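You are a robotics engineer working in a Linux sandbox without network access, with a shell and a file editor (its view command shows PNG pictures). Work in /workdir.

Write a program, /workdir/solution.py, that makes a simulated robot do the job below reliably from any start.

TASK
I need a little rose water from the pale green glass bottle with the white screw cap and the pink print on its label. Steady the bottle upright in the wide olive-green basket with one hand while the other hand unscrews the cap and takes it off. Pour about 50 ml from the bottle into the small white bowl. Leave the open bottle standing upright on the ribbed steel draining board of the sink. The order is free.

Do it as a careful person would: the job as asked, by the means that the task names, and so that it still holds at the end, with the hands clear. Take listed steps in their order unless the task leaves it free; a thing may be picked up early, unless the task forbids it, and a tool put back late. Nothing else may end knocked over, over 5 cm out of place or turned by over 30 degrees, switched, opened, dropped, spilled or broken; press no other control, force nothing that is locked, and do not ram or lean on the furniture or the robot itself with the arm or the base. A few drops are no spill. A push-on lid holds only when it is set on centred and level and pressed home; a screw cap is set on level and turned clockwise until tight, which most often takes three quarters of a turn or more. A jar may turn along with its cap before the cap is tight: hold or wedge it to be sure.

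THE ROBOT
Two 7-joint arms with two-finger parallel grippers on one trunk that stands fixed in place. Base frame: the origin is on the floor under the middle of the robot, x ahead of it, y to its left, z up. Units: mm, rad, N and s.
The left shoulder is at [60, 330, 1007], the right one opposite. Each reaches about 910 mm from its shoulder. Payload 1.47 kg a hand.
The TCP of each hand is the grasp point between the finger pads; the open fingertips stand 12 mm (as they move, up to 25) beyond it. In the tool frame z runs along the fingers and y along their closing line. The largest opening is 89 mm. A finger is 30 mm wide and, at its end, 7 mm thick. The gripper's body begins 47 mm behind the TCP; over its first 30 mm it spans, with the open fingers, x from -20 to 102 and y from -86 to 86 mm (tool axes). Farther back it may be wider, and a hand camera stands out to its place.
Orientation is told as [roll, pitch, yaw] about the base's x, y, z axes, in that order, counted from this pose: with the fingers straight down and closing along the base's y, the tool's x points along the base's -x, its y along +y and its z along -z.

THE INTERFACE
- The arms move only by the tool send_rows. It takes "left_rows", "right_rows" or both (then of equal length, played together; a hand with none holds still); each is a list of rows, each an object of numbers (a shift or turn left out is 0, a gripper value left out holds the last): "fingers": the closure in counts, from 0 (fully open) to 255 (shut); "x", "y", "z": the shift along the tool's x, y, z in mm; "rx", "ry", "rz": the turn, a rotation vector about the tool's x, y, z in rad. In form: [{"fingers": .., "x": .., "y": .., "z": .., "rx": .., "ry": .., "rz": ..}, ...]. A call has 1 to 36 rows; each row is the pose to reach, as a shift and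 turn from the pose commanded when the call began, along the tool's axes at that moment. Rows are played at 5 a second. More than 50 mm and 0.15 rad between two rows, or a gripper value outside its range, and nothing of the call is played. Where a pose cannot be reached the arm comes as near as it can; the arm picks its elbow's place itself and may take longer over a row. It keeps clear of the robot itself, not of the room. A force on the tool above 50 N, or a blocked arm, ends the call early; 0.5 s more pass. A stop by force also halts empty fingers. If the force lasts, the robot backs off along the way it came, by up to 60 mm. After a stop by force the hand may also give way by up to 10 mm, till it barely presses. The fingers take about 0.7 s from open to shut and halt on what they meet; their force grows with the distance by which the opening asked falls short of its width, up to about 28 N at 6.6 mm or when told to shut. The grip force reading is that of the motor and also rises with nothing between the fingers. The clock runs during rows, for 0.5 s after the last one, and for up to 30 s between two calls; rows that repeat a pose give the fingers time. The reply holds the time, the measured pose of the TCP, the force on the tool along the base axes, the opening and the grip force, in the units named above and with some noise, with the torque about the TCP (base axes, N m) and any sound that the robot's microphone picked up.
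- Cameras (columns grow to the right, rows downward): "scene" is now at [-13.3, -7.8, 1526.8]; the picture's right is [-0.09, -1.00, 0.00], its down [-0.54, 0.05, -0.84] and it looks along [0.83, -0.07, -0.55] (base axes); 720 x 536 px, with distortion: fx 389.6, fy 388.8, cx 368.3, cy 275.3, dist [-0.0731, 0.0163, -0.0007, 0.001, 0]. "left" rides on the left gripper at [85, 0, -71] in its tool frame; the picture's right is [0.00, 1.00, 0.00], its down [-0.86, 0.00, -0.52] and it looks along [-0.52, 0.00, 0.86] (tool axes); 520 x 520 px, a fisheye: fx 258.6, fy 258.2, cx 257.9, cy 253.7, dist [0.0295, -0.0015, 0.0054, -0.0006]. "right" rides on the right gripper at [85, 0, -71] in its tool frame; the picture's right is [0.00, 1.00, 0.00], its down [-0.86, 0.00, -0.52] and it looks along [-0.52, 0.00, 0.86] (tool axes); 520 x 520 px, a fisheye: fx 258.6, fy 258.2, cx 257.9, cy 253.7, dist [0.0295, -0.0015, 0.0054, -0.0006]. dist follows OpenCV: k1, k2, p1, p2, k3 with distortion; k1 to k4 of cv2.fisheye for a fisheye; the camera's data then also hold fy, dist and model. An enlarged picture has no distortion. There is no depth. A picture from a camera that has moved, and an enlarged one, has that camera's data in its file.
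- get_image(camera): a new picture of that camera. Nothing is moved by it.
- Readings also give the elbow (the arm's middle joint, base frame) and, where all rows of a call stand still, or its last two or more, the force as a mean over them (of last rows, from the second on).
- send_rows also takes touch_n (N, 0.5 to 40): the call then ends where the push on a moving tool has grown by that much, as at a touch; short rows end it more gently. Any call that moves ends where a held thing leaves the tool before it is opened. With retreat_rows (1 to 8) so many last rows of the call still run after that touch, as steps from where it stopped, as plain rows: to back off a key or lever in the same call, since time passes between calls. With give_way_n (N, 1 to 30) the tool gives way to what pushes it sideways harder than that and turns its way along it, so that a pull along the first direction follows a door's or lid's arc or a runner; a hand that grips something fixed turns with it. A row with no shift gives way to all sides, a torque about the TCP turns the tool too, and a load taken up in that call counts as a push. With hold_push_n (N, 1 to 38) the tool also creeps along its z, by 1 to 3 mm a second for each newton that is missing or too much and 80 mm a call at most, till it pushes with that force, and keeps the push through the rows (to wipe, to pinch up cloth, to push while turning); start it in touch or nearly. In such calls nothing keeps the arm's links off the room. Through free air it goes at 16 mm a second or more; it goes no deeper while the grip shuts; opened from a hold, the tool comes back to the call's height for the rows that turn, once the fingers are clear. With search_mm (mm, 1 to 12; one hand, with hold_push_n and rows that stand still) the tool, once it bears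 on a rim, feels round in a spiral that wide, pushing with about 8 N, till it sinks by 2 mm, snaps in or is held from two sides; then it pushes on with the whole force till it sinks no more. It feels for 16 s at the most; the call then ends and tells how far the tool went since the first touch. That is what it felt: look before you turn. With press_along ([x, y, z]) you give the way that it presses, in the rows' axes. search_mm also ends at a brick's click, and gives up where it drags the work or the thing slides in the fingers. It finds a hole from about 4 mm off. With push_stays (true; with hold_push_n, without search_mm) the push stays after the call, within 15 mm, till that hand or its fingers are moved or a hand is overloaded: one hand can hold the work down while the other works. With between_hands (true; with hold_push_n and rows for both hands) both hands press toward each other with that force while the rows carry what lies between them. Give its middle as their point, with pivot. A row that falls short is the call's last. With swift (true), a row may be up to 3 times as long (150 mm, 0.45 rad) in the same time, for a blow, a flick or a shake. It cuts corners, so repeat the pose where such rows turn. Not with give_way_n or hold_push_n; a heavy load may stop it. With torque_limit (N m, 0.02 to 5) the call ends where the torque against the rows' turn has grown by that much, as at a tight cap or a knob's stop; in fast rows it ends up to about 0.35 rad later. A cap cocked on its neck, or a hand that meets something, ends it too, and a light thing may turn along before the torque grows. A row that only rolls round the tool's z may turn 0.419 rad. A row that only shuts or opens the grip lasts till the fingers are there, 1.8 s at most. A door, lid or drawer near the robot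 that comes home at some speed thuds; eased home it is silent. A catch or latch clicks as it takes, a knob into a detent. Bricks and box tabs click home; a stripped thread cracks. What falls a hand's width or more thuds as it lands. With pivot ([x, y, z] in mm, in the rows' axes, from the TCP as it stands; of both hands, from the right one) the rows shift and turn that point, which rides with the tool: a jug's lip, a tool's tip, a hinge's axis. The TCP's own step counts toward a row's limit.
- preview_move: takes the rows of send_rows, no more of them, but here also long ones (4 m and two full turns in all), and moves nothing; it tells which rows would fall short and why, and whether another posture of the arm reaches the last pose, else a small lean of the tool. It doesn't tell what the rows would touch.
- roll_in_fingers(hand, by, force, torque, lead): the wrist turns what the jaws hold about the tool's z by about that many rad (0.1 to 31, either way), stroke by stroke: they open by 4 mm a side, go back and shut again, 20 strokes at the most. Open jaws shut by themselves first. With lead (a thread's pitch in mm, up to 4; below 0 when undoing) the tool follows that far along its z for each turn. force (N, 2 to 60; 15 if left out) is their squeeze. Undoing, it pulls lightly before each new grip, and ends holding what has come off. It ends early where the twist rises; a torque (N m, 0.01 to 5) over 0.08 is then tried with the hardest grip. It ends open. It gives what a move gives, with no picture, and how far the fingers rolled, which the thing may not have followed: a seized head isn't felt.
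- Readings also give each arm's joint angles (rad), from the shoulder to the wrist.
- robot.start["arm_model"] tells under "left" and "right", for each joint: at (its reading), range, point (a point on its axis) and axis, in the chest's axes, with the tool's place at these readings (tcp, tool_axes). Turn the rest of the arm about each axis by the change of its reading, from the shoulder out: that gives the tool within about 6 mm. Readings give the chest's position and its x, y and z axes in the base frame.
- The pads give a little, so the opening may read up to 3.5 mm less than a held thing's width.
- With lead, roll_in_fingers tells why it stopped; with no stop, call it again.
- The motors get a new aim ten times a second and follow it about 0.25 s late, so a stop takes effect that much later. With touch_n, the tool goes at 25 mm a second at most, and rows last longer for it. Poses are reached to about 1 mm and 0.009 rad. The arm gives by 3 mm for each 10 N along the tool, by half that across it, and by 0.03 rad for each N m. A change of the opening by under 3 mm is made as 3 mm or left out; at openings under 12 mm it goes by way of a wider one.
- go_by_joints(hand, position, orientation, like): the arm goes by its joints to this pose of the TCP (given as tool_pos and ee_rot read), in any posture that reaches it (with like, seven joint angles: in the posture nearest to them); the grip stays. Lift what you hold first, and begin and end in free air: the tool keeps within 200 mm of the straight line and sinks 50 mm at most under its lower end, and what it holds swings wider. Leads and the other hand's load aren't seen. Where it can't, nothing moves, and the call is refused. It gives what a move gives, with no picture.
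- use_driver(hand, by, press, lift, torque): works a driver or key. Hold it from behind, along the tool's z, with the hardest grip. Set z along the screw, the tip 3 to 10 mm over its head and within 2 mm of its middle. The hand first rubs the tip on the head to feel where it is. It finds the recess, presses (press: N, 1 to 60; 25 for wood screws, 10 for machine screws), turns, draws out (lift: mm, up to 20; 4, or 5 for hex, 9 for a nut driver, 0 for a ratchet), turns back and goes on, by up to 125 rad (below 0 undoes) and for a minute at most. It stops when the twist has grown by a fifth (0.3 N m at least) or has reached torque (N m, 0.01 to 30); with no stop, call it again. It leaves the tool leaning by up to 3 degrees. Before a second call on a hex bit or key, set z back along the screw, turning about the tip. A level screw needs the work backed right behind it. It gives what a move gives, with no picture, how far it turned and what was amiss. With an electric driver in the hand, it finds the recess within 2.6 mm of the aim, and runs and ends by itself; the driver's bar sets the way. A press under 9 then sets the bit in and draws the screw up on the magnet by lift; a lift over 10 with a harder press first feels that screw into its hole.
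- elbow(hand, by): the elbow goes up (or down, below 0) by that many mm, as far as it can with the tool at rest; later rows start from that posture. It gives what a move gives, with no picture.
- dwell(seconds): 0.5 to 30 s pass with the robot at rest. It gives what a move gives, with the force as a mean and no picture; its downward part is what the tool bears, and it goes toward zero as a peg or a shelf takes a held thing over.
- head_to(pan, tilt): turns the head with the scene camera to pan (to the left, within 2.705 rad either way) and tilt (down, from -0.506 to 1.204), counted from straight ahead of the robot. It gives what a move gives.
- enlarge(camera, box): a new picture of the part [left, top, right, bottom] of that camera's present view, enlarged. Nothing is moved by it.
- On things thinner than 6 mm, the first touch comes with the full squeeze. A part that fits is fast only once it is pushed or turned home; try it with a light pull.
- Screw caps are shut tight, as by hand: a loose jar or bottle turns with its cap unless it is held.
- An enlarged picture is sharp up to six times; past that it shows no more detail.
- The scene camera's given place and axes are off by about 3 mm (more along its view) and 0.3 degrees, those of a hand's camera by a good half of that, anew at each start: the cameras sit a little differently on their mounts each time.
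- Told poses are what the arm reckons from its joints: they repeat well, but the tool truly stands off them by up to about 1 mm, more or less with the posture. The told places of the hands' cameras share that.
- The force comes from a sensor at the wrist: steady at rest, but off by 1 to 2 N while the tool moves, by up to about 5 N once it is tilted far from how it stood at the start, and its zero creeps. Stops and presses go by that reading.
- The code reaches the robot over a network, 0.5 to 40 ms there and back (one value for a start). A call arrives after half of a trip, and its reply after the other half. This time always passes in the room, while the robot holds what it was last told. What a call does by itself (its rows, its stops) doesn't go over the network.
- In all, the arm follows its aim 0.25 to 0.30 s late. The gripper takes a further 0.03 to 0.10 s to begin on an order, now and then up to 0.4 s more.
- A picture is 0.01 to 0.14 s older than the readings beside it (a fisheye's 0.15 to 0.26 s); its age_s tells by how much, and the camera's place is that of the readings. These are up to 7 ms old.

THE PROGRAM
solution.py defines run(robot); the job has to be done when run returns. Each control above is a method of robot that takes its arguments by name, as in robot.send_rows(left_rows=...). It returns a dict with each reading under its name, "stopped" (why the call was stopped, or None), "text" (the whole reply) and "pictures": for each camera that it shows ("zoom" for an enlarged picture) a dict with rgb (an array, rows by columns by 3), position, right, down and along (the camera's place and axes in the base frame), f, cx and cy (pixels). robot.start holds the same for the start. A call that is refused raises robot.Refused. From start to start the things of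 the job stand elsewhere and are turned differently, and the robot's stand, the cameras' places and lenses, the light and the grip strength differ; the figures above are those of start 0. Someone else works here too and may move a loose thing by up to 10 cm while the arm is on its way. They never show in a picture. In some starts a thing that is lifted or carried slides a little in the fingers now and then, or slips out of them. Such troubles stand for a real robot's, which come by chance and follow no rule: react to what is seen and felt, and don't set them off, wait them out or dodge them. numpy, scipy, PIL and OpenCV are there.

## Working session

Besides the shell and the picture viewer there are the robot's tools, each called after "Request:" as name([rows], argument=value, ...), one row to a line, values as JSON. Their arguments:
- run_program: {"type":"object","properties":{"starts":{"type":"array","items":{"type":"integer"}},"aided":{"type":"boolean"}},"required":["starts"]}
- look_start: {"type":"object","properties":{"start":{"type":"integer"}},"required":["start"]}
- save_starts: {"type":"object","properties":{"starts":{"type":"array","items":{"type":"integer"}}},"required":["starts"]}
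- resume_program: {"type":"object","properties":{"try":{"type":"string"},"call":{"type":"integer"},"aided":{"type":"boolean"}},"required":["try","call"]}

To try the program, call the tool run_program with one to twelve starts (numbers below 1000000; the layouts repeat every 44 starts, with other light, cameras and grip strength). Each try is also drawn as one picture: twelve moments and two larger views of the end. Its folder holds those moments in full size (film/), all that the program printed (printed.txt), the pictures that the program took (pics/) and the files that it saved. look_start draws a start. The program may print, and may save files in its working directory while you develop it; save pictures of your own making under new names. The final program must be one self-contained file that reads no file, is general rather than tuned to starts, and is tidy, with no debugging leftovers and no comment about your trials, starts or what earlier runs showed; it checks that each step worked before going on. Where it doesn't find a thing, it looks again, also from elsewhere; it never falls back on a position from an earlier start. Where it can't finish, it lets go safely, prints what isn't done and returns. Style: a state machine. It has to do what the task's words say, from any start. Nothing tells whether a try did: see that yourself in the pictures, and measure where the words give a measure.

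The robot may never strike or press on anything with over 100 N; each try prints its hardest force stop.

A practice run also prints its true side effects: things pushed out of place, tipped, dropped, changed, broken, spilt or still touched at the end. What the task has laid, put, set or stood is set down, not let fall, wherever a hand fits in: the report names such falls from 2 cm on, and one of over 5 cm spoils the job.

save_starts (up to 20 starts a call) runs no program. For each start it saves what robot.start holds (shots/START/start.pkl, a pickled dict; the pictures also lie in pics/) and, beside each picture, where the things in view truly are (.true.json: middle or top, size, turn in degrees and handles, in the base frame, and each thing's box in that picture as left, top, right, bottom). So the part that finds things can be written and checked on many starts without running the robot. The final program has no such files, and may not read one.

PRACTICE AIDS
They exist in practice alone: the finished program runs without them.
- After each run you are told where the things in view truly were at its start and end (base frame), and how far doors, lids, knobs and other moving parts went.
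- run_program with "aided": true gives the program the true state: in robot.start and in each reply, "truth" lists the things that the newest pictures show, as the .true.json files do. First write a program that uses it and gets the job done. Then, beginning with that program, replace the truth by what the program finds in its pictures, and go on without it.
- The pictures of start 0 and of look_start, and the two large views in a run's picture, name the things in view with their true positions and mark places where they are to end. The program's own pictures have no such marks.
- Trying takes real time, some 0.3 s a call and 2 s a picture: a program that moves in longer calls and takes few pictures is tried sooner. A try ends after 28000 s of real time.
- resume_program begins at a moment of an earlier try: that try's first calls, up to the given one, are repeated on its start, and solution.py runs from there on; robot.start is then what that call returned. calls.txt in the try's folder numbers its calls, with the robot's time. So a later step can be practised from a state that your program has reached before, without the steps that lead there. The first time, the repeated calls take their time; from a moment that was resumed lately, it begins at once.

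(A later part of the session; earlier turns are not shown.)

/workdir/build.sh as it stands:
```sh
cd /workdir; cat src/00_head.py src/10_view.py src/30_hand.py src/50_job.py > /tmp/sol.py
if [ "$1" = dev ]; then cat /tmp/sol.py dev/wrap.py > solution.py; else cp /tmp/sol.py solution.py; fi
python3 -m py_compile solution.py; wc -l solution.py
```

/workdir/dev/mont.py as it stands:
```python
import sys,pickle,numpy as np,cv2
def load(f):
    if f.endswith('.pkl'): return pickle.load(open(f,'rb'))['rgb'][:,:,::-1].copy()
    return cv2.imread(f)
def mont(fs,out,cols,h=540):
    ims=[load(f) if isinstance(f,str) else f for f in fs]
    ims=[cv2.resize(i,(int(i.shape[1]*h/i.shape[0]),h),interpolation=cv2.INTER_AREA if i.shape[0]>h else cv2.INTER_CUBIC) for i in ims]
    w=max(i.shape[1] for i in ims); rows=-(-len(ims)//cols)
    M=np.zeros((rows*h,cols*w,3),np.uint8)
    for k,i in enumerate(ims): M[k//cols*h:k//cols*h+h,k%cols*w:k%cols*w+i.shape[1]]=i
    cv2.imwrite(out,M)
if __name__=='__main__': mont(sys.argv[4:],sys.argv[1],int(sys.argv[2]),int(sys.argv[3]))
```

```bash
cd /workdir && timeout 550 python3 dev/mock2.py 2>&1 | grep -v '{} \[\]\|held unseen' | cut -c1-190 | head -90
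```

```text
== slideL
    survey grasp unscrew lay_cap lift to_basket release grasp lift aim tip pour tip_back to_basket release grasp lift to_board release check
    BAD {'topl': (0.96, 'to_basket')}
    BAD {'topl': (0.93, 'to_basket')}
    BAD {'topl': (0.92, 'to_basket')}
    BAD {'topl': (0.93, 'to_basket')}
== slideR
    survey grasp unscrew lay_cap lift aim tip pour tip_back to_basket release grasp lift to_basket release grasp lift to_board release check
    BAD {'topl': (0.96, 'to_basket')}
    BAD {'topl': (0.93, 'to_basket')}
    BAD {'topl': (0.93, 'to_basket')}
    BAD {'topl': (0.93, 'to_basket')}
== slipL
    survey grasp unscrew lay_cap lift release grasp lift aim tip pour tip_back to_basket release grasp lift to_board release check
    BAD {'topl': (-0.06, 'to_basket')}
    BAD {'topl': (-0.05, 'to_basket')}
    BAD {'topl': (-0.06, 'to_basket')}
    BAD {'topl': (-0.02, 'to_basket')}
== slipR
    survey grasp unscrew lay_cap lift aim tip pour tip_back to_basket release grasp lift release grasp lift to_board release check
    BAD {'topl': (0.96, 'to_basket')}
    BAD {'topl': (0.93, 'to_basket')}
    BAD {'topl': (0.93, 'to_basket')}
    BAD {'topl': (0.93, 'to_basket')}
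== slide aim
    survey grasp unscrew lay_cap lift aim tip tip_back to_basket release grasp lift aim tip pour tip_back to_basket release grasp lift to_board release check
    BAD {'topl': (0.89, 'to_basket')}
    BAD {'topl': (0.92, 'to_basket')}
    BAD {'topl': (0.91, 'to_basket')}
    BAD {'topl': (0.89, 'to_basket')}
== lean aim
    survey grasp unscrew lay_cap lift aim tip pour tip_back to_basket release grasp lift to_board release check
    BAD {'topl': (-0.59, 'to_basket')}
    BAD {'topl': (-0.58, 'to_basket')}
    BAD {'topl': (-0.58, 'to_basket')}
    BAD {'topl': (-0.58, 'to_basket')}
== lean2 aim
    survey grasp unscrew lay_cap lift aim tip pour tip_back to_basket release grasp lift to_board release check
== lean tip
    survey grasp unscrew lay_cap lift aim tip pour tip_back to_basket release grasp lift to_board release check
== slide board
    survey grasp unscrew lay_cap lift aim tip pour tip_back to_basket release grasp lift to_board release check
    BAD {'topl': (0.96, 'to_basket')}
    BAD {'topl': (0.93, 'to_basket')}
    BAD {'topl': (0.93, 'to_basket')}
    BAD {'topl': (0.93, 'to_basket')}
== slide basket
    survey grasp unscrew lay_cap lift aim tip pour tip_back to_basket release grasp lift to_board release check
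== bottle moved
    survey grasp grasp unscrew lay_cap lift aim tip pour tip_back to_basket release grasp lift to_board release check
    BAD {'topl': (0.46, 'to_basket')}
    BAD {'topl': (0.47, 'to_basket')}
t 125 calls 106 pics 20 ml 287 bottle [-295.4  -61.2    0. ] cap [  39.4 -319.4   -1.7] {'unreachable left@grasp': 24, 'unreachable left@lift': 117, 'unreachable left@aim': 120, 'RAMMED@aim'
    BAD {'topl': (-417.22, 'aim')}
    BAD {'topl': (0.41, 'to_basket')}
== bottle moved late
    survey grasp grasp unscrew lay_cap lift aim tip pour tip_back to_basket release grasp lift to_board release check
    BAD {'topl': (-0.05, 'to_basket')}
    BAD {'topl': (-0.03, 'to_basket')}
    BAD {'topl': (-0.04, 'to_basket')}
    BAD {'topl': (0.01, 'to_basket')}
== bottle moved R
    survey grasp unscrew lay_cap lift aim tip pour tip_back to_basket release grasp grasp lift to_board release check
    BAD {'topl': (0.96, 'to_basket')}
    BAD {'topl': (0.93, 'to_basket')}
    BAD {'topl': (0.93, 'to_basket')}
    BAD {'topl': (0.93, 'to_basket')}
== basket moved
    survey grasp grasp unscrew lay_cap lift aim tip pour tip_back to_basket release grasp lift to_board release check
    BAD {'topl': (0.46, 'to_basket')}
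    BAD {'topl': (0.47, 'to_basket')}
t 125 calls 106 pics 20 ml 287 bottle [-295.4  -61.2    0. ] cap [  39.4 -319.4   -1.7] {'unreachable left@grasp': 24, 'unreachable left@lift': 117, 'unreachable left@aim': 120, 'RAMMED@aim'
    BAD {'topl': (-417.22, 'aim')}
    BAD {'topl': (0.46, 'to_basket')}
== bowl moved
    survey grasp unscrew lay_cap lift aim aim tip pour tip_back to_basket release grasp lift to_board release check
    BAD {'topl': (0.36, 'to_basket')}
    BAD {'topl': (0.35, 'to_basket')}
    BAD {'topl': (0.36, 'to_basket')}
t 191 calls 186 pics 84 ml 50 bottle [ -40.1 -249.3    0. ] cap [  38.9 -321.2   -1.9] {'unreachable left@tip_back': 138} []
    BAD {'topl': (0.34, 'to_basket')}
== bowl moved late
    survey grasp unscrew lay_cap lift aim tip tip_back aim tip pour tip_back to_basket release grasp lift to_board release check
    BAD {'topl': (0.08, 'to_basket')}
    BAD {'topl': (0.08, 'to_basket')}
    BAD {'topl': (0.02, 'to_basket')}
    BAD {'topl': (0.06, 'to_basket')}
== basket moved late
    survey grasp unscrew lay_cap lift aim tip pour tip_back to_basket release grasp lift to_board release check
    BAD {'topl': (0.96, 'to_basket')}
```

```bash
cd /workdir && sh build.sh && cmp solution.py /tmp/sol.py && md5sum solution.py && cp solution.py /tmp/final_v1.py && tail -5 solution.py
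```

```text
930 solution.py
d46ca0a74c1c2262f3adec0faba4f73d  solution.py
    return np.polyfit(times - times[-1], volumes, 1)[0] if len(readings) > 1 else 0.0


def run(robot):
    Job(robot).run()
```

Request:
run_program(starts=[32,33,34,35,36,37,38,39,40,41,42,43])

```text
start 32: the program ran to its end; ended at 181 s after 163 calls; force stops 0; side effects: none; picture: runs/024_start32/film.png
truly, at the start (base frame, mm): bottle of rose water middle [760.0, -10.0, 1018.0], turned -90.0 degrees; white bowl middle [823.0, 311.0, 920.0], turned 180.0 degrees; draining board top [740.0, -150.0, 890.0], turned -90.0 degrees
truly, at the end (base frame, mm): bottle of rose water middle [731.0, -258.0, 1014.0], turned -113.0 degrees; white bowl middle [823.0, 311.0, 920.0], turned 180.0 degrees; draining board top [740.0, -150.0, 890.0], turned -90.0 degrees; lid middle [816.0, -326.0, 898.0], turned 142.0 degrees; herb basket middle [760.0, -10.0, 929.0], turned -90.0 degrees; washer start key middle [600.0, -190.0, 755.0], slid to -0.0 (shut 0.0, open 3.0); programme dial middle [596.0, 40.0, 765.0], turned to 0.0 degrees (shut 0.0, open 120.0); washer power key middle [600.0, -90.0, 755.0], slid to -0.0 (shut 0.0, open 3.0); tumbler middle [1001.0, -257.0, 963.0], turned -26.0 degrees; detergent drawer middle [667.0, 244.0, 763.0], slid to 0.0 (shut 0.0, open 160.0)
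truly, parts that move: detergent drawer slides from 0 (shut) to 160 (open) mm: 0 at the start, 0 to 0 on the way, 0 at the end; minute timer turns from 0 (shut) to 300 (open) degrees: 0 at the start, 0 to 0 on the way, 0 at the end; washer start key slides from 0 (shut) to 3 (open) mm: -0 at the start, -0 to -0 on the way, -0 at the end; programme dial turns from 0 (shut) to 120 (open) degrees: 0 at the start, 0 to 0 on the way, 0 at the end; washer power key slides from 0 (shut) to 3 (open) mm: -0 at the start, -0 to -0 on the way, -0 at the end
The cap is off.
The bowl holds about 51 ml.
The bottle stands on the draining board.

start 33: the program ran to its end; ended at 181 s after 169 calls; force stops 0; side effects: none; picture: runs/024_start33/film.png
truly, at the start (base frame, mm): bottle of rose water middle [710.0, -10.0, 1018.0], turned -90.0 degrees; white bowl middle [851.0, 305.0, 920.0], turned -87.0 degrees; draining board top [690.0, -150.0, 890.0], turned -90.0 degrees; lid middle [710.0, -10.0, 1137.0], turned -90.0 degrees
truly, at the end (base frame, mm): bottle of rose water middle [698.0, -274.0, 1014.0], turned -109.0 degrees; white bowl middle [851.0, 305.0, 920.0], turned -87.0 degrees; draining board top [690.0, -150.0, 890.0], turned -90.0 degrees; lid middle [783.0, -345.0, 898.0], turned 138.0 degrees; herb basket middle [710.0, -10.0, 929.0], turned -90.0 degrees; washer start key middle [550.0, -190.0, 755.0], slid to -0.0 (shut 0.0, open 3.0); tumbler middle [951.0, -257.0, 963.0], turned -26.0 degrees; programme dial middle [546.0, 40.0, 765.0], turned to 0.0 degrees (shut 0.0, open 120.0); tumbler middle [950.0, -178.0, 963.0], turned -132.0 degrees; washer power key middle [550.0, -90.0, 755.0], slid to -0.0 (shut 0.0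, open 3.0); detergent drawer middle [617.0, 244.0, 763.0], slid to 0.0 (shut 0.0, open 160.0)
truly, parts that move: detergent drawer slides from 0 (shut) to 160 (open) mm: 0 at the start, 0 to 0 on the way, 0 at the end; minute timer turns from 0 (shut) to 300 (open) degrees: 0 at the start, 0 to 0 on the way, 0 at the end; washer start key slides from 0 (shut) to 3 (open) mm: -0 at the start, -0 to -0 on the way, -0 at the end; programme dial turns from 0 (shut) to 120 (open) degrees: 0 at the start, 0 to 0 on the way, 0 at the end; washer power key slides from 0 (shut) to 3 (open) mm: -0 at the start, -0 to -0 on the way, -0 at the end
The cap is off.
The bowl holds about 57 ml.
The bottle stands on the draining board.

start 34: the program ran to its end; ended at 183 s after 162 calls; force stops 0; side effects: none; picture: runs/024_start34/film.png
truly, at the start (base frame, mm): bottle of rose water middle [760.0, -110.0, 1018.0], turned -90.0 degrees; white bowl middle [779.0, 211.0, 920.0], turned 37.0 degrees; draining board top [740.0, -250.0, 890.0], turned -90.0 degrees; lid middle [760.0, -110.0, 1137.0], turned -90.0 degrees
truly, at the end (base frame, mm): bottle of rose water middle [714.0, -348.0, 1014.0], turned -105.0 degrees; white bowl middle [779.0, 211.0, 920.0], turned 37.0 degrees; draining board top [740.0, -250.0, 890.0], turned -90.0 degrees; lid middle [798.0, -431.0, 898.0], turned 148.0 degrees; herb basket middle [760.0, -110.0, 929.0], turned -90.0 degrees; washer power key middle [600.0, -190.0, 755.0], slid to -0.0 (shut 0.0, open 3.0); programme dial middle [596.0, -60.0, 765.0], turned to 0.0 degrees (shut 0.0, open 120.0); detergent drawer middle [667.0, 144.0, 763.0], slid to 0.0 (shut 0.0, open 160.0)
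truly, parts that move: back right burner knob turns from 0 (shut) to 160 (open) degrees: 0 at the start, 0 to 0 on the way, 0 at the end; front right burner knob turns from 0 (shut) to 160 (open) degrees: 0 at the start, 0 to 0 on the way, 0 at the end; minute timer turns from 0 (shut) to 300 (open) degrees: 0 at the start, 0 to 0 on the way, 0 at the end; washer start key slides from 0 (shut) to 3 (open) mm: -0 at the start, -0 to -0 on the way, -0 at the end; washer power key slides from 0 (shut) to 3 (open) mm: -0 at the start, -0 to -0 on the way, -0 at the end; programme dial turns from 0 (shut) to 120 (open) degrees: 0 at the start, 0 to 0 on the way, 0 at the end; detergent drawer slides from 0 (shut) to 160 (open) mm: 0 at the start, 0 to 0 on the way, 0 at the end; sink tap lever turns from 0 (shut) to 35 (open) degrees: -0 at the start, -0 to -0 on the way, -0 at the end
The cap is off.
The bowl holds about 45 ml.
The bottle stands on the draining board.

start 35: the program ran to its end; ended at 186 s after 168 calls; force stops 0; side effects: none; picture: runs/024_start35/film.png
truly, at the start (base frame, mm): bottle of rose water middle [710.0, -110.0, 1018.0], turned -90.0 degrees; white bowl middle [794.0, 184.0, 920.0], turned 8.0 degrees; draining board top [690.0, -250.0, 890.0], turned -90.0 degrees; lid middle [710.0, -110.0, 1137.0], turned -90.0 degrees
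truly, at the end (base frame, mm): bottle of rose water middle [672.0, -352.0, 1014.0], turned -107.0 degrees; white bowl middle [794.0, 184.0, 920.0], turned 8.0 degrees; draining board top [690.0, -250.0, 890.0], turned -90.0 degrees; lid middle [758.0, -425.0, 898.0], turned 142.0 degrees; herb basket middle [710.0, -110.0, 929.0], turned -90.0 degrees; washer start key middle [550.0, -290.0, 755.0], slid to -0.0 (shut 0.0, open 3.0); programme dial middle [546.0, -60.0, 765.0], turned to 0.0 degrees (shut 0.0, open 120.0); washer power key middle [550.0, -190.0, 755.0], slid to -0.0 (shut 0.0, open 3.0); detergent drawer middle [617.0, 144.0, 763.0], slid to 0.0 (shut 0.0, open 160.0)
truly, parts that move: back right burner knob turns from 0 (shut) to 160 (open) degrees: 0 at the start, 0 to 0 on the way, 0 at the end; front right burner knob turns from 0 (shut) to 160 (open) degrees: 0 at the start, 0 to 0 on the way, 0 at the end; minute timer turns from 0 (shut) to 300 (open) degrees: 0 at the start, 0 to 0 on the way, 0 at the end; washer start key slides from 0 (shut) to 3 (open) mm: -0 at the start, -0 to -0 on the way, -0 at the end; washer power key slides from 0 (shut) to 3 (open) mm: -0 at the start, -0 to -0 on the way, -0 at the end; programme dial turns from 0 (shut) to 120 (open) degrees: 0 at the start, 0 to 0 on the way, 0 at the end; detergent drawer slides from 0 (shut) to 160 (open) mm: 0 at the start, 0 to 0 on the way, 0 at the end
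The cap is off.
The bowl holds about 56 ml.
The bottle stands on the draining board.

start 36: the program ran to its end; ended at 181 s after 172 calls; force stops 0; side effects: none; picture: runs/024_start36/film.png
truly, at the start (base frame, mm): bottle of rose water middle [710.0, -110.0, 1018.0], turned -90.0 degrees; white bowl middle [623.0, 203.0, 920.0], turned 96.0 degrees; draining board top [690.0, -250.0, 890.0], turned -90.0 degrees
truly, at the end (base frame, mm): bottle of rose water middle [675.0, -353.0, 1014.0], turned -103.0 degrees; white bowl middle [623.0, 203.0, 920.0], turned 96.0 degrees; draining board top [690.0, -250.0, 890.0], turned -90.0 degrees; lid middle [759.0, -425.0, 898.0], turned 143.0 degrees; herb basket middle [710.0, -110.0, 929.0], turned -90.0 degrees; washer start key middle [550.0, -290.0, 755.0], slid to -0.0 (shut 0.0, open 3.0); programme dial middle [546.0, -60.0, 765.0], turned to 0.0 degrees (shut 0.0, open 120.0); washer power key middle [550.0, -190.0, 755.0], slid to -0.0 (shut 0.0, open 3.0); detergent drawer middle [617.0, 144.0, 763.0], slid to 0.0 (shut 0.0, open 160.0); tumbler middle [951.0, -357.0, 963.0], turned -26.0 degrees
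truly, parts that move: back right burner knob turns from 0 (shut) to 160 (open) degrees: 0 at the start, 0 to 0 on the way, 0 at the end; front right burner knob turns from 0 (shut) to 160 (open) degrees: 0 at the start, 0 to 0 on the way, 0 at the end; minute timer turns from 0 (shut) to 300 (open) degrees: 0 at the start, 0 to 0 on the way, 0 at the end; washer start key slides from 0 (shut) to 3 (open) mm: -0 at the start, -0 to -0 on the way, -0 at the end; washer power key slides from 0 (shut) to 3 (open) mm: -0 at the start, -0 to -0 on the way, -0 at the end; programme dial turns from 0 (shut) to 120 (open) degrees: 0 at the start, 0 to 0 on the way, 0 at the end; detergent drawer slides from 0 (shut) to 160 (open) mm: 0 at the start, 0 to 0 on the way, 0 at the end; sink tap lever turns from 0 (shut) to 35 (open) degrees: -0 at the start, -0 to -0 on the way, -0 at the end
The cap is off.
The bowl holds about 55 ml.
The bottle stands on the draining board.

start 37: the program ran to its end; ended at 305 s after 216 calls; force stops 0; side effects: none; picture: runs/024_start37/film.png
truly, at the start (base frame, mm): bottle of rose water middle [810.0, -110.0, 1018.0], turned -90.0 degrees; white bowl middle [698.0, 216.0, 920.0], turned 4.0 degrees; draining board top [790.0, -250.0, 890.0], turned -90.0 degrees
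truly, at the end (base frame, mm): bottle of rose water middle [807.0, -107.0, 1018.0], turned -89.0 degrees; white bowl middle [705.0, 210.0, 920.0], turned 9.0 degrees; draining board top [790.0, -250.0, 890.0], turned -90.0 degrees; herb basket middle [810.0, -110.0, 929.0], turned -90.0 degrees; lid middle [836.0, -418.0, 898.0], turned 148.0 degrees; washer power key middle [650.0, -190.0, 755.0], slid to -0.0 (shut 0.0, open 3.0); programme dial middle [646.0, -60.0, 765.0], turned to 0.0 degrees (shut 0.0, open 120.0); detergent drawer middle [717.0, 144.0, 763.0], slid to 0.0 (shut 0.0, open 160.0)
truly, parts that move: back right burner knob turns from 0 (shut) to 160 (open) degrees: 0 at the start, 0 to 0 on the way, 0 at the end; programme dial turns from 0 (shut) to 120 (open) degrees: 0 at the start, 0 to 0 on the way, 0 at the end; detergent drawer slides from 0 (shut) to 160 (open) mm: 0 at the start, 0 to 0 on the way, 0 at the end; washer power key slides from 0 (shut) to 3 (open) mm: -0 at the start, -0 to -0 on the way, -0 at the end; minute timer turns from 0 (shut) to 300 (open) degrees: 0 at the start, 0 to 0 on the way, 0 at the end; front right burner knob turns from 0 (shut) to 160 (open) degrees: 0 at the start, 0 to 0 on the way, 0 at the end; front left burner knob turns from 0 (shut) to 160 (open) degrees: 0 at the start, 0 to 0 on the way, 0 at the end
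Stopped at the step 'aim': it was tried too often.
The cap is off.
NOT DONE: pouring about 50 ml into the bowl.
NOT DONE: standing the bottle on the draining board.

start 38: the program ran to its end; ended at 183 s after 164 calls; force stops 0; side effects: none; picture: runs/024_start38/film.png
truly, at the start (base frame, mm): bottle of rose water middle [810.0, -110.0, 1018.0], turned -90.0 degrees; white bowl middle [811.0, 167.0, 920.0], turned 87.0 degrees; draining board top [790.0, -250.0, 890.0], turned -90.0 degrees
truly, at the end (base frame, mm): bottle of rose water middle [751.0, -349.0, 1014.0], turned -95.0 degrees; white bowl middle [811.0, 167.0, 920.0], turned 87.0 degrees; draining board top [790.0, -250.0, 890.0], turned -90.0 degrees; lid middle [834.0, -420.0, 898.0], turned 149.0 degrees; herb basket middle [810.0, -110.0, 929.0], turned -90.0 degrees; washer start key middle [650.0, -290.0, 755.0], slid to -0.0 (shut 0.0, open 3.0); programme dial middle [646.0, -60.0, 765.0], turned to 0.0 degrees (shut 0.0, open 120.0); washer power key middle [650.0, -190.0, 755.0], slid to -0.0 (shut 0.0, open 3.0); detergent drawer middle [717.0, 144.0, 763.0], slid to 0.0 (shut 0.0, open 160.0)
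truly, parts that move: back right burner knob turns from 0 (shut) to 160 (open) degrees: 0 at the start, 0 to 0 on the way, 0 at the end; programme dial turns from 0 (shut) to 120 (open) degrees: 0 at the start, 0 to 0 on the way, 0 at the end; detergent drawer slides from 0 (shut) to 160 (open) mm: 0 at the start, 0 to 0 on the way, 0 at the end; washer power key slides from 0 (shut) to 3 (open) mm: -0 at the start, -0 to -0 on the way, -0 at the end; washer start key slides from 0 (shut) to 3 (open) mm: -0 at the start, -0 to -0 on the way, -0 at the end; minute timer turns from 0 (shut) to 300 (open) degrees: 0 at the start, 0 to 0 on the way, 0 at the end
The cap is off.
The bowl holds about 52 ml.
The bottle stands on the draining board.

start 39: the program ran to its end; ended at 186 s after 162 calls; force stops 0; side effects: none; picture: runs/024_start39/film.png
truly, at the start (base frame, mm): bottle of rose water middle [760.0, -60.0, 1018.0], turned -90.0 degrees; white bowl middle [791.0, 229.0, 920.0], turned -114.0 degrees; draining board top [740.0, -200.0, 890.0], turned -90.0 degrees
truly, at the end (base frame, mm): bottle of rose water middle [720.0, -302.0, 1014.0], turned -103.0 degrees; white bowl middle [791.0, 229.0, 920.0], turned -114.0 degrees; draining board top [740.0, -200.0, 890.0], turned -90.0 degrees; lid middle [805.0, -374.0, 898.0], turned 141.0 degrees; herb basket middle [760.0, -60.0, 929.0], turned -90.0 degrees; washer start key middle [600.0, -240.0, 755.0], slid to -0.0 (shut 0.0, open 3.0); programme dial middle [596.0, -10.0, 765.0], turned to 0.0 degrees (shut 0.0, open 120.0); washer power key middle [600.0, -140.0, 755.0], slid to -0.0 (shut 0.0, open 3.0); detergent drawer middle [667.0, 194.0, 763.0],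 slid to 0.0 (shut 0.0, open 160.0)
truly, parts that move: detergent drawer slides from 0 (shut) to 160 (open) mm: 0 at the start, 0 to 0 on the way, 0 at the end; minute timer turns from 0 (shut) to 300 (open) degrees: 0 at the start, 0 to 0 on the way, 0 at the end; back right burner knob turns from 0 (shut) to 160 (open) degrees: 0 at the start, 0 to 0 on the way, 0 at the end; washer start key slides from 0 (shut) to 3 (open) mm: -0 at the start, -0 to -0 on the way, -0 at the end; washer power key slides from 0 (shut) to 3 (open) mm: -0 at the start, -0 to -0 on the way, -0 at the end; programme dial turns from 0 (shut) to 120 (open) degrees: 0 at the start, 0 to 0 on the way, 0 at the end
The cap is off.
The bowl holds about 48 ml.
The bottle stands on the draining board.

start 40: the program ran to its end; ended at 183 s after 167 calls; force stops 0; side effects: none; picture: runs/024_start40/film.png
truly, at the start (base frame, mm): bottle of rose water middle [760.0, -60.0, 1018.0], turned -90.0 degrees; white bowl middle [664.0, 225.0, 920.0], turned 56.0 degrees; draining board top [740.0, -200.0, 890.0], turned -90.0 degrees
truly, at the end (base frame, mm): bottle of rose water middle [712.0, -304.0, 1014.0], turned -109.0 degrees; white bowl middle [664.0, 225.0, 920.0], turned 56.0 degrees; draining board top [740.0, -200.0, 890.0], turned -90.0 degrees; lid middle [793.0, -375.0, 898.0], turned 144.0 degrees; herb basket middle [760.0, -60.0, 929.0], turned -90.0 degrees; washer start key middle [600.0, -240.0, 755.0], slid to -0.0 (shut 0.0, open 3.0); programme dial middle [596.0, -10.0, 765.0], turned to 0.0 degrees (shut 0.0, open 120.0); washer power key middle [600.0, -140.0, 755.0], slid to -0.0 (shut 0.0, open 3.0); detergent drawer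 middle [667.0, 194.0, 763.0], slid to 0.0 (shut 0.0, open 160.0)
truly, parts that move: detergent drawer slides from 0 (shut) to 160 (open) mm: 0 at the start, 0 to 0 on the way, 0 at the end; minute timer turns from 0 (shut) to 300 (open) degrees: 0 at the start, 0 to 0 on the way, 0 at the end; back right burner knob turns from 0 (shut) to 160 (open) degrees: 0 at the start, 0 to 0 on the way, 0 at the end; washer start key slides from 0 (shut) to 3 (open) mm: -0 at the start, -0 to -0 on the way, -0 at the end; washer power key slides from 0 (shut) to 3 (open) mm: -0 at the start, -0 to -0 on the way, -0 at the end; programme dial turns from 0 (shut) to 120 (open) degrees: 0 at the start, 0 to 0 on the way, 0 at the end
The cap is off.
The bowl holds about 49 ml.
The bottle stands on the draining board.

start 41: the program ran to its end; ended at 187 s after 163 calls; force stops 0; side effects: none; picture: runs/024_start41/film.png
truly, at the start (base frame, mm): bottle of rose water middle [810.0, -60.0, 1018.0], turned -90.0 degrees; white bowl middle [842.0, 256.0, 920.0], turned 5.0 degrees; draining board top [790.0, -200.0, 890.0], turned -90.0 degrees
truly, at the end (base frame, mm): bottle of rose water middle [771.0, -303.0, 1014.0], turned -103.0 degrees; white bowl middle [842.0, 256.0, 920.0], turned 5.0 degrees; draining board top [790.0, -200.0, 890.0], turned -90.0 degrees; lid middle [858.0, -370.0, 898.0], turned 142.0 degrees; herb basket middle [810.0, -60.0, 929.0], turned -90.0 degrees; programme dial middle [646.0, -10.0, 765.0], turned to 0.0 degrees (shut 0.0, open 120.0); washer power key middle [650.0, -140.0, 755.0], slid to -0.0 (shut 0.0, open 3.0); detergent drawer middle [717.0, 194.0, 763.0], slid to 0.0 (shut 0.0,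 open 160.0); tumbler middle [1051.0, -307.0, 963.0], turned -26.0 degrees
truly, parts that move: detergent drawer slides from 0 (shut) to 160 (open) mm: 0 at the start, 0 to 0 on the way, 0 at the end; minute timer turns from 0 (shut) to 300 (open) degrees: 0 at the start, 0 to 0 on the way, 0 at the end; back right burner knob turns from 0 (shut) to 160 (open) degrees: 0 at the start, 0 to 0 on the way, 0 at the end; programme dial turns from 0 (shut) to 120 (open) degrees: 0 at the start, 0 to 0 on the way, 0 at the end; washer power key slides from 0 (shut) to 3 (open) mm: -0 at the start, -0 to -0 on the way, -0 at the end; sink tap lever turns from 0 (shut) to 35 (open) degrees: -0 at the start, -0 to -0 on the way, -0 at the end
The cap is off.
The bowl holds about 49 ml.
The bottle stands on the draining board.

start 42: the program ran to its end; ended at 194 s after 184 calls; force stops 0; side effects: none; picture: runs/024_start42/film.png
truly, at the start (base frame, mm): bottle of rose water middle [710.0, -60.0, 1018.0], turned -90.0 degrees; white bowl middle [712.0, 259.0, 920.0], turned -168.0 degrees; draining board top [690.0, -200.0, 890.0], turned -90.0 degrees; lid middle [710.0, -60.0, 1137.0], turned -90.0 degrees
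truly, at the end (base frame, mm): bottle of rose water middle [680.0, -301.0, 1014.0], turned -109.0 degrees; white bowl middle [712.0, 259.0, 920.0], turned -168.0 degrees; draining board top [690.0, -200.0, 890.0], turned -90.0 degrees; lid middle [767.0, -375.0, 898.0], turned 142.0 degrees; herb basket middle [710.0, -60.0, 929.0], turned -90.0 degrees; washer start key middle [550.0, -240.0, 755.0], slid to -0.0 (shut 0.0, open 3.0); programme dial middle [546.0, -10.0, 765.0], turned to 0.0 degrees (shut 0.0, open 120.0); washer power key middle [550.0, -140.0, 755.0], slid to -0.0 (shut 0.0, open 3.0); detergent drawer middle [617.0, 194.0, 763.0], slid to 0.0 (shut 0.0, open 160.0); tumbler middle [951.0, -307.0, 963.0], turned -26.0 degrees
truly, parts that move: detergent drawer slides from 0 (shut) to 160 (open) mm: 0 at the start, 0 to 0 on the way, 0 at the end; minute timer turns from 0 (shut) to 300 (open) degrees: 0 at the start, 0 to 0 on the way, 0 at the end; back right burner knob turns from 0 (shut) to 160 (open) degrees: 0 at the start, 0 to 0 on the way, 0 at the end; washer start key slides from 0 (shut) to 3 (open) mm: -0 at the start, -0 to -0 on the way, -0 at the end; washer power key slides from 0 (shut) to 3 (open) mm: -0 at the start, -0 to -0 on the way, -0 at the end; programme dial turns from 0 (shut) to 120 (open) degrees: 0 at the start, 0 to 0 on the way, 0 at the end
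The cap is off.
The bowl holds about 44 ml.
The bottle stands on the draining board.

start 43: the program ran to its end; ended at 185 s after 165 calls; force stops 0; side effects: none; picture: runs/024_start43/film.png
truly, at the start (base frame, mm): bottle of rose water middle [810.0, -110.0, 1018.0], turned -90.0 degrees; white bowl middle [850.0, 112.0, 920.0], turned -12.0 degrees; draining board top [790.0, -250.0, 890.0], turned -90.0 degrees
truly, at the end (base frame, mm): bottle of rose water middle [753.0, -343.0, 1014.0], turned -95.0 degrees; white bowl middle [850.0, 112.0, 920.0], turned -12.0 degrees; draining board top [790.0, -250.0, 890.0], turned -90.0 degrees; lid middle [834.0, -414.0, 898.0], turned 149.0 degrees; herb basket middle [810.0, -110.0, 929.0], turned -90.0 degrees; washer start key middle [650.0, -290.0, 755.0], slid to -0.0 (shut 0.0, open 3.0); programme dial middle [646.0, -60.0, 765.0], turned to 0.0 degrees (shut 0.0, open 120.0); washer power key middle [650.0, -190.0, 755.0], slid to -0.0 (shut 0.0, open 3.0); detergent drawer middle [717.0, 144.0, 763.0], slid to 0.0 (shut 0.0, open 160.0)
truly, parts that move: back right burner knob turns from 0 (shut) to 160 (open) degrees: 0 at the start, 0 to 0 on the way, 0 at the end; washer start key slides from 0 (shut) to 3 (open) mm: -0 at the start, -0 to -0 on the way, -0 at the end; programme dial turns from 0 (shut) to 120 (open) degrees: 0 at the start, 0 to 0 on the way, 0 at the end; detergent drawer slides from 0 (shut) to 160 (open) mm: 0 at the start, 0 to 0 on the way, 0 at the end; washer power key slides from 0 (shut) to 3 (open) mm: -0 at the start, -0 to -0 on the way, -0 at the end
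The cap is off.
The bowl holds about 47 ml.
The bottle stands on the draining board.
```

View /workdir/runs/024_start37/film.png

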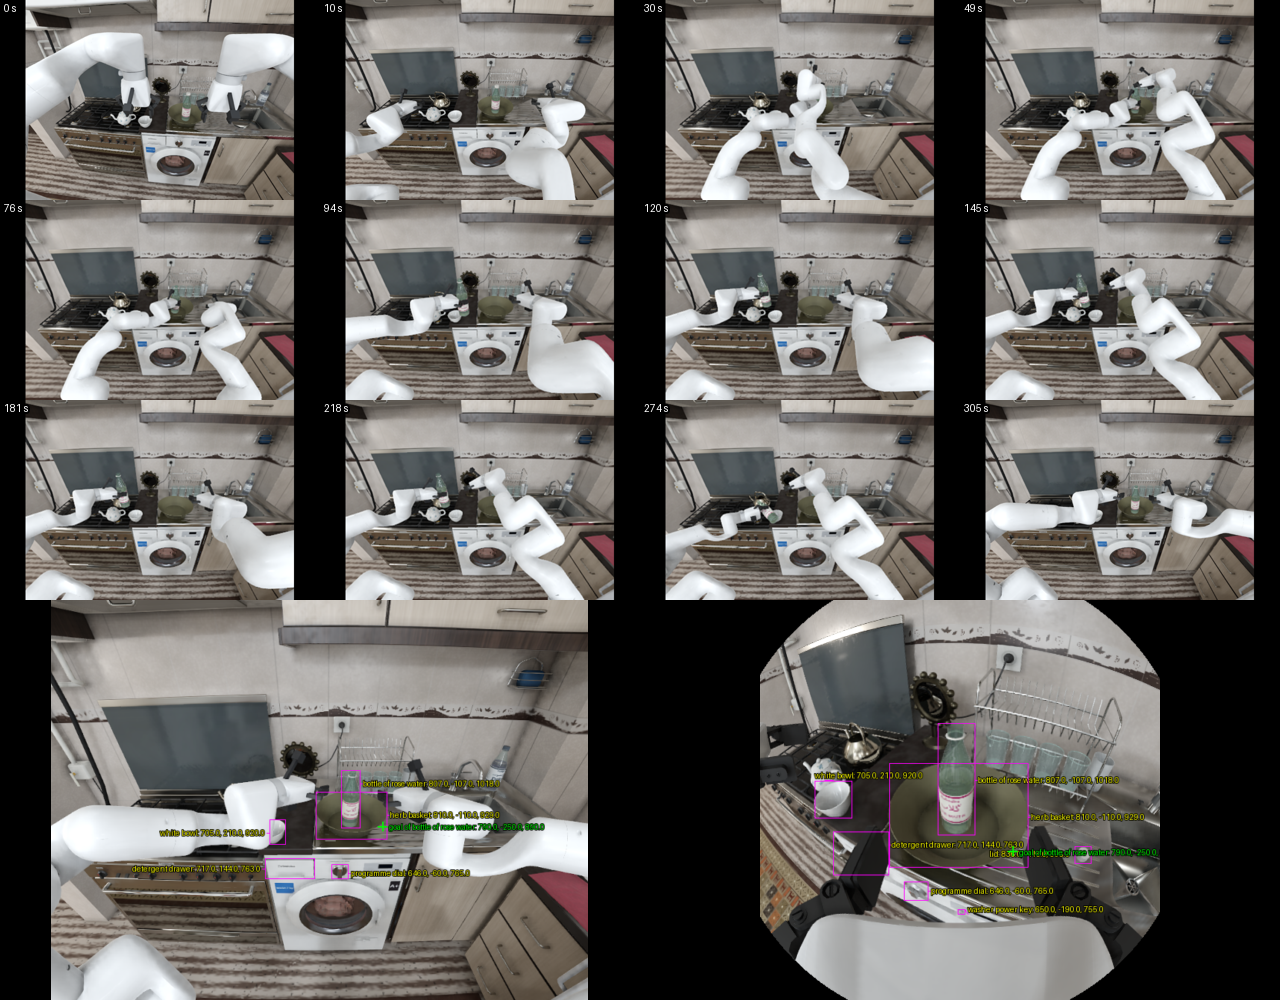

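```bash
cd /workdir && sed -n '70,125p' runs/024_start37/calls.txt | tr '\n' ';'; echo; ls runs/024_start37/pics | head -150 | tr '\n' ' '; ls runs/024_start37
```

```text
70 111.9 s send_rows;71 112.2 s get_image;72 112.2 s enlarge;73 112.8 s get_image;74 112.8 s enlarge;75 117.6 s send_rows;76 120.4 s send_rows;77 121.2 s send_rows;78 124.2 s send_rows;79 124.5 s get_image;80 124.5 s enlarge;81 128.5 s send_rows;82 128.9 s get_image;83 128.9 s enlarge;84 129.4 s get_image;85 129.4 s enlarge;86 131.8 s send_rows;87 132.2 s get_image;88 132.2 s enlarge;89 132.7 s get_image;90 132.7 s enlarge;91 137.5 s send_rows;92 140.7 s send_rows;93 141.5 s send_rows;94 144.5 s send_rows;95 144.8 s get_image;96 144.8 s enlarge;97 148.9 s send_rows;98 149.2 s get_image;99 149.2 s enlarge;100 149.7 s get_image;101 149.8 s enlarge;102 152.2 s send_rows;103 152.5 s get_image;104 152.6 s enlarge;105 153.1 s get_image;106 153.1 s enlarge;107 157.9 s send_rows;108 160.9 s send_rows;109 161.7 s send_rows;110 164.8 s send_rows;111 165.1 s get_image;112 165.2 s enlarge;113 169.2 s send_rows;114 169.5 s get_image;115 169.6 s enlarge;116 170.1 s get_image;117 170.1 s enlarge;118 172.4 s send_rows;119 172.7 s get_image;120 172.7 s enlarge;121 173.3 s get_image;122 173.3 s enlarge;123 178.1 s send_rows;124 181.1 s send_rows;125 181.9 s send_rows;
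000_left.json 000_left.png 000_right.json 000_right.png 000_scene.json 000_scene.png 005_scene.json 005_scene.png 006_zoom.json 006_zoom.png 007_scene.json 007_scene.png 008_zoom.json 008_zoom.png 009_scene.json 009_scene.png 010_zoom.json 010_zoom.png 011_right.json 011_right.png 013_left.json 013_left.png 014_zoom.json 014_zoom.png 017_left.json 017_left.png 018_zoom.json 018_zoom.png 020_left.json 020_left.png 025_right.json 025_right.png 026_zoom.json 026_zoom.png 065_right.json 065_right.png 066_zoom.json 066_zoom.png 067_right.json 067_right.png 068_zoom.json 068_zoom.png 072_right.json 072_right.png 073_zoom.json 073_zoom.png 079_right.json 079_right.png 080_zoom.json 080_zoom.png 082_right.json 082_right.png 083_zoom.json 083_zoom.png 084_right.json 084_right.png 085_zoom.json 085_zoom.png 088_right.json 088_right.png 089_zoom.json 089_zoom.png 090_right.json 090_right.png 091_zoom.json 091_zoom.png 097_right.json 097_right.png 098_zoom.json 098_zoom.png 101_right.json 101_right.png 102_zoom.json 102_zoom.png 103_right.json 103_right.png 104_zoom.json 104_zoom.png 106_right.json 106_right.png 107_zoom.json 107_zoom.png 108_right.json 108_right.png 109_zoom.json 109_zoom.png 115_right.json 115_right.png 117_zoom.json 117_zoom.png 119_right.json 119_right.png 120_zoom.json 120_zoom.png 121_right.json 121_right.png 122_zoom.json 122_zoom.png 124_right.json 124_right.png 126_zoom.json 126_zoom.png 127_right.json 127_right.png 128_zoom.json 128_zoom.png 134_right.json 134_right.png 135_zoom.json 135_zoom.png 137_right.json 137_right.png 139_zoom.json 139_zoom.png 140_right.json 140_right.png 141_zoom.json 141_zoom.png 143_right.json 143_right.png 144_zoom.json 144_zoom.png 145_right.json 145_right.png 146_zoom.json 146_zoom.png 152_right.json 152_right.png 153_zoom.json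 153_zoom.png 155_right.json 155_right.png 156_zoom.json 156_zoom.png 157_right.json 157_right.png 158_zoom.json 158_zoom.png 161_right.json 161_right.png 162_zoom.json 162_zoom.png 163_right.json 163_right.png 164_zoom.json 164_zoom.png 170_right.json 170_right.png 171_zoom.json 171_zoom.png calls.txt
film
film.png
pics
printed.txt
solution.py
```

```bash
cd /workdir && sed -n '50,72p;185,216p' runs/024_start37/calls.txt | tr '\n' ';'; echo; cd runs/024_start37/pics; ls *.png | tail -n +70 | tr '\n' ' '; python3 /workdir/dev/mont.py /tmp/m.png 4 380 009_scene.png 010_zoom.png 066_zoom.png 072_right.png 073_zoom.png 079_right.png 080_zoom.png 082_right.png 083_zoom.png 084_right.png 085_zoom.png 089_zoom.png
```

```text
50 85.1 s send_rows;51 88.3 s send_rows;52 88.6 s get_image;53 88.6 s enlarge;54 89.1 s get_image;55 89.2 s enlarge;56 93.6 s send_rows;57 96.1 s send_rows;58 96.4 s get_image;59 96.5 s enlarge;60 98.9 s send_rows;61 101.3 s send_rows;62 104.2 s send_rows;63 104.5 s get_image;64 104.6 s enlarge;65 108.6 s send_rows;66 108.9 s get_image;67 108.9 s enlarge;68 109.4 s get_image;69 109.5 s enlarge;70 111.9 s send_rows;71 112.2 s get_image;72 112.2 s enlarge;185 254.7 s get_image;186 254.8 s enlarge;187 259.6 s send_rows;188 262.6 s send_rows;189 263.4 s send_rows;190 266.5 s send_rows;191 266.8 s get_image;192 266.9 s enlarge;193 270.9 s send_rows;194 271.2 s get_image;195 271.2 s enlarge;196 271.7 s get_image;197 271.8 s enlarge;198 274.0 s send_rows;199 274.4 s get_image;200 274.4 s enlarge;201 274.9 s get_image;202 275.0 s enlarge;203 279.8 s send_rows;204 282.8 s send_rows;205 283.1 s get_image;206 283.1 s enlarge;207 288.5 s send_rows;208 288.8 s get_image;209 288.9 s enlarge;210 290.1 s send_rows;211 296.7 s send_rows;212 299.1 s send_rows;213 299.5 s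 get_image;214 299.5 s enlarge;215 301.5 s send_rows;216 305.1 s send_rows;
161_right.png 162_zoom.png 163_right.png 164_zoom.png 170_right.png 171_zoom.png 173_right.png 174_zoom.png 175_right.png 176_zoom.png 178_right.png 179_zoom.png 180_right.png 181_zoom.png 187_right.png 188_zoom.png 190_right.png 191_zoom.png 193_right.png 194_zoom.png 196_right.png 197_zoom.png 198_right.png 199_zoom.png 205_right.png 206_zoom.png 208_right.png 209_zoom.png 210_right.png 211_zoom.png 213_right.png 214_zoom.png 215_right.png 216_zoom.png 222_right.png 223_zoom.png 225_right.png 226_zoom.png 227_right.png 228_zoom.png 231_right.png 232_zoom.png 233_right.png 234_zoom.png 237_right.png 238_zoom.png 241_right.png 242_zoom.png 246_right.png 247_zoom.png 
```

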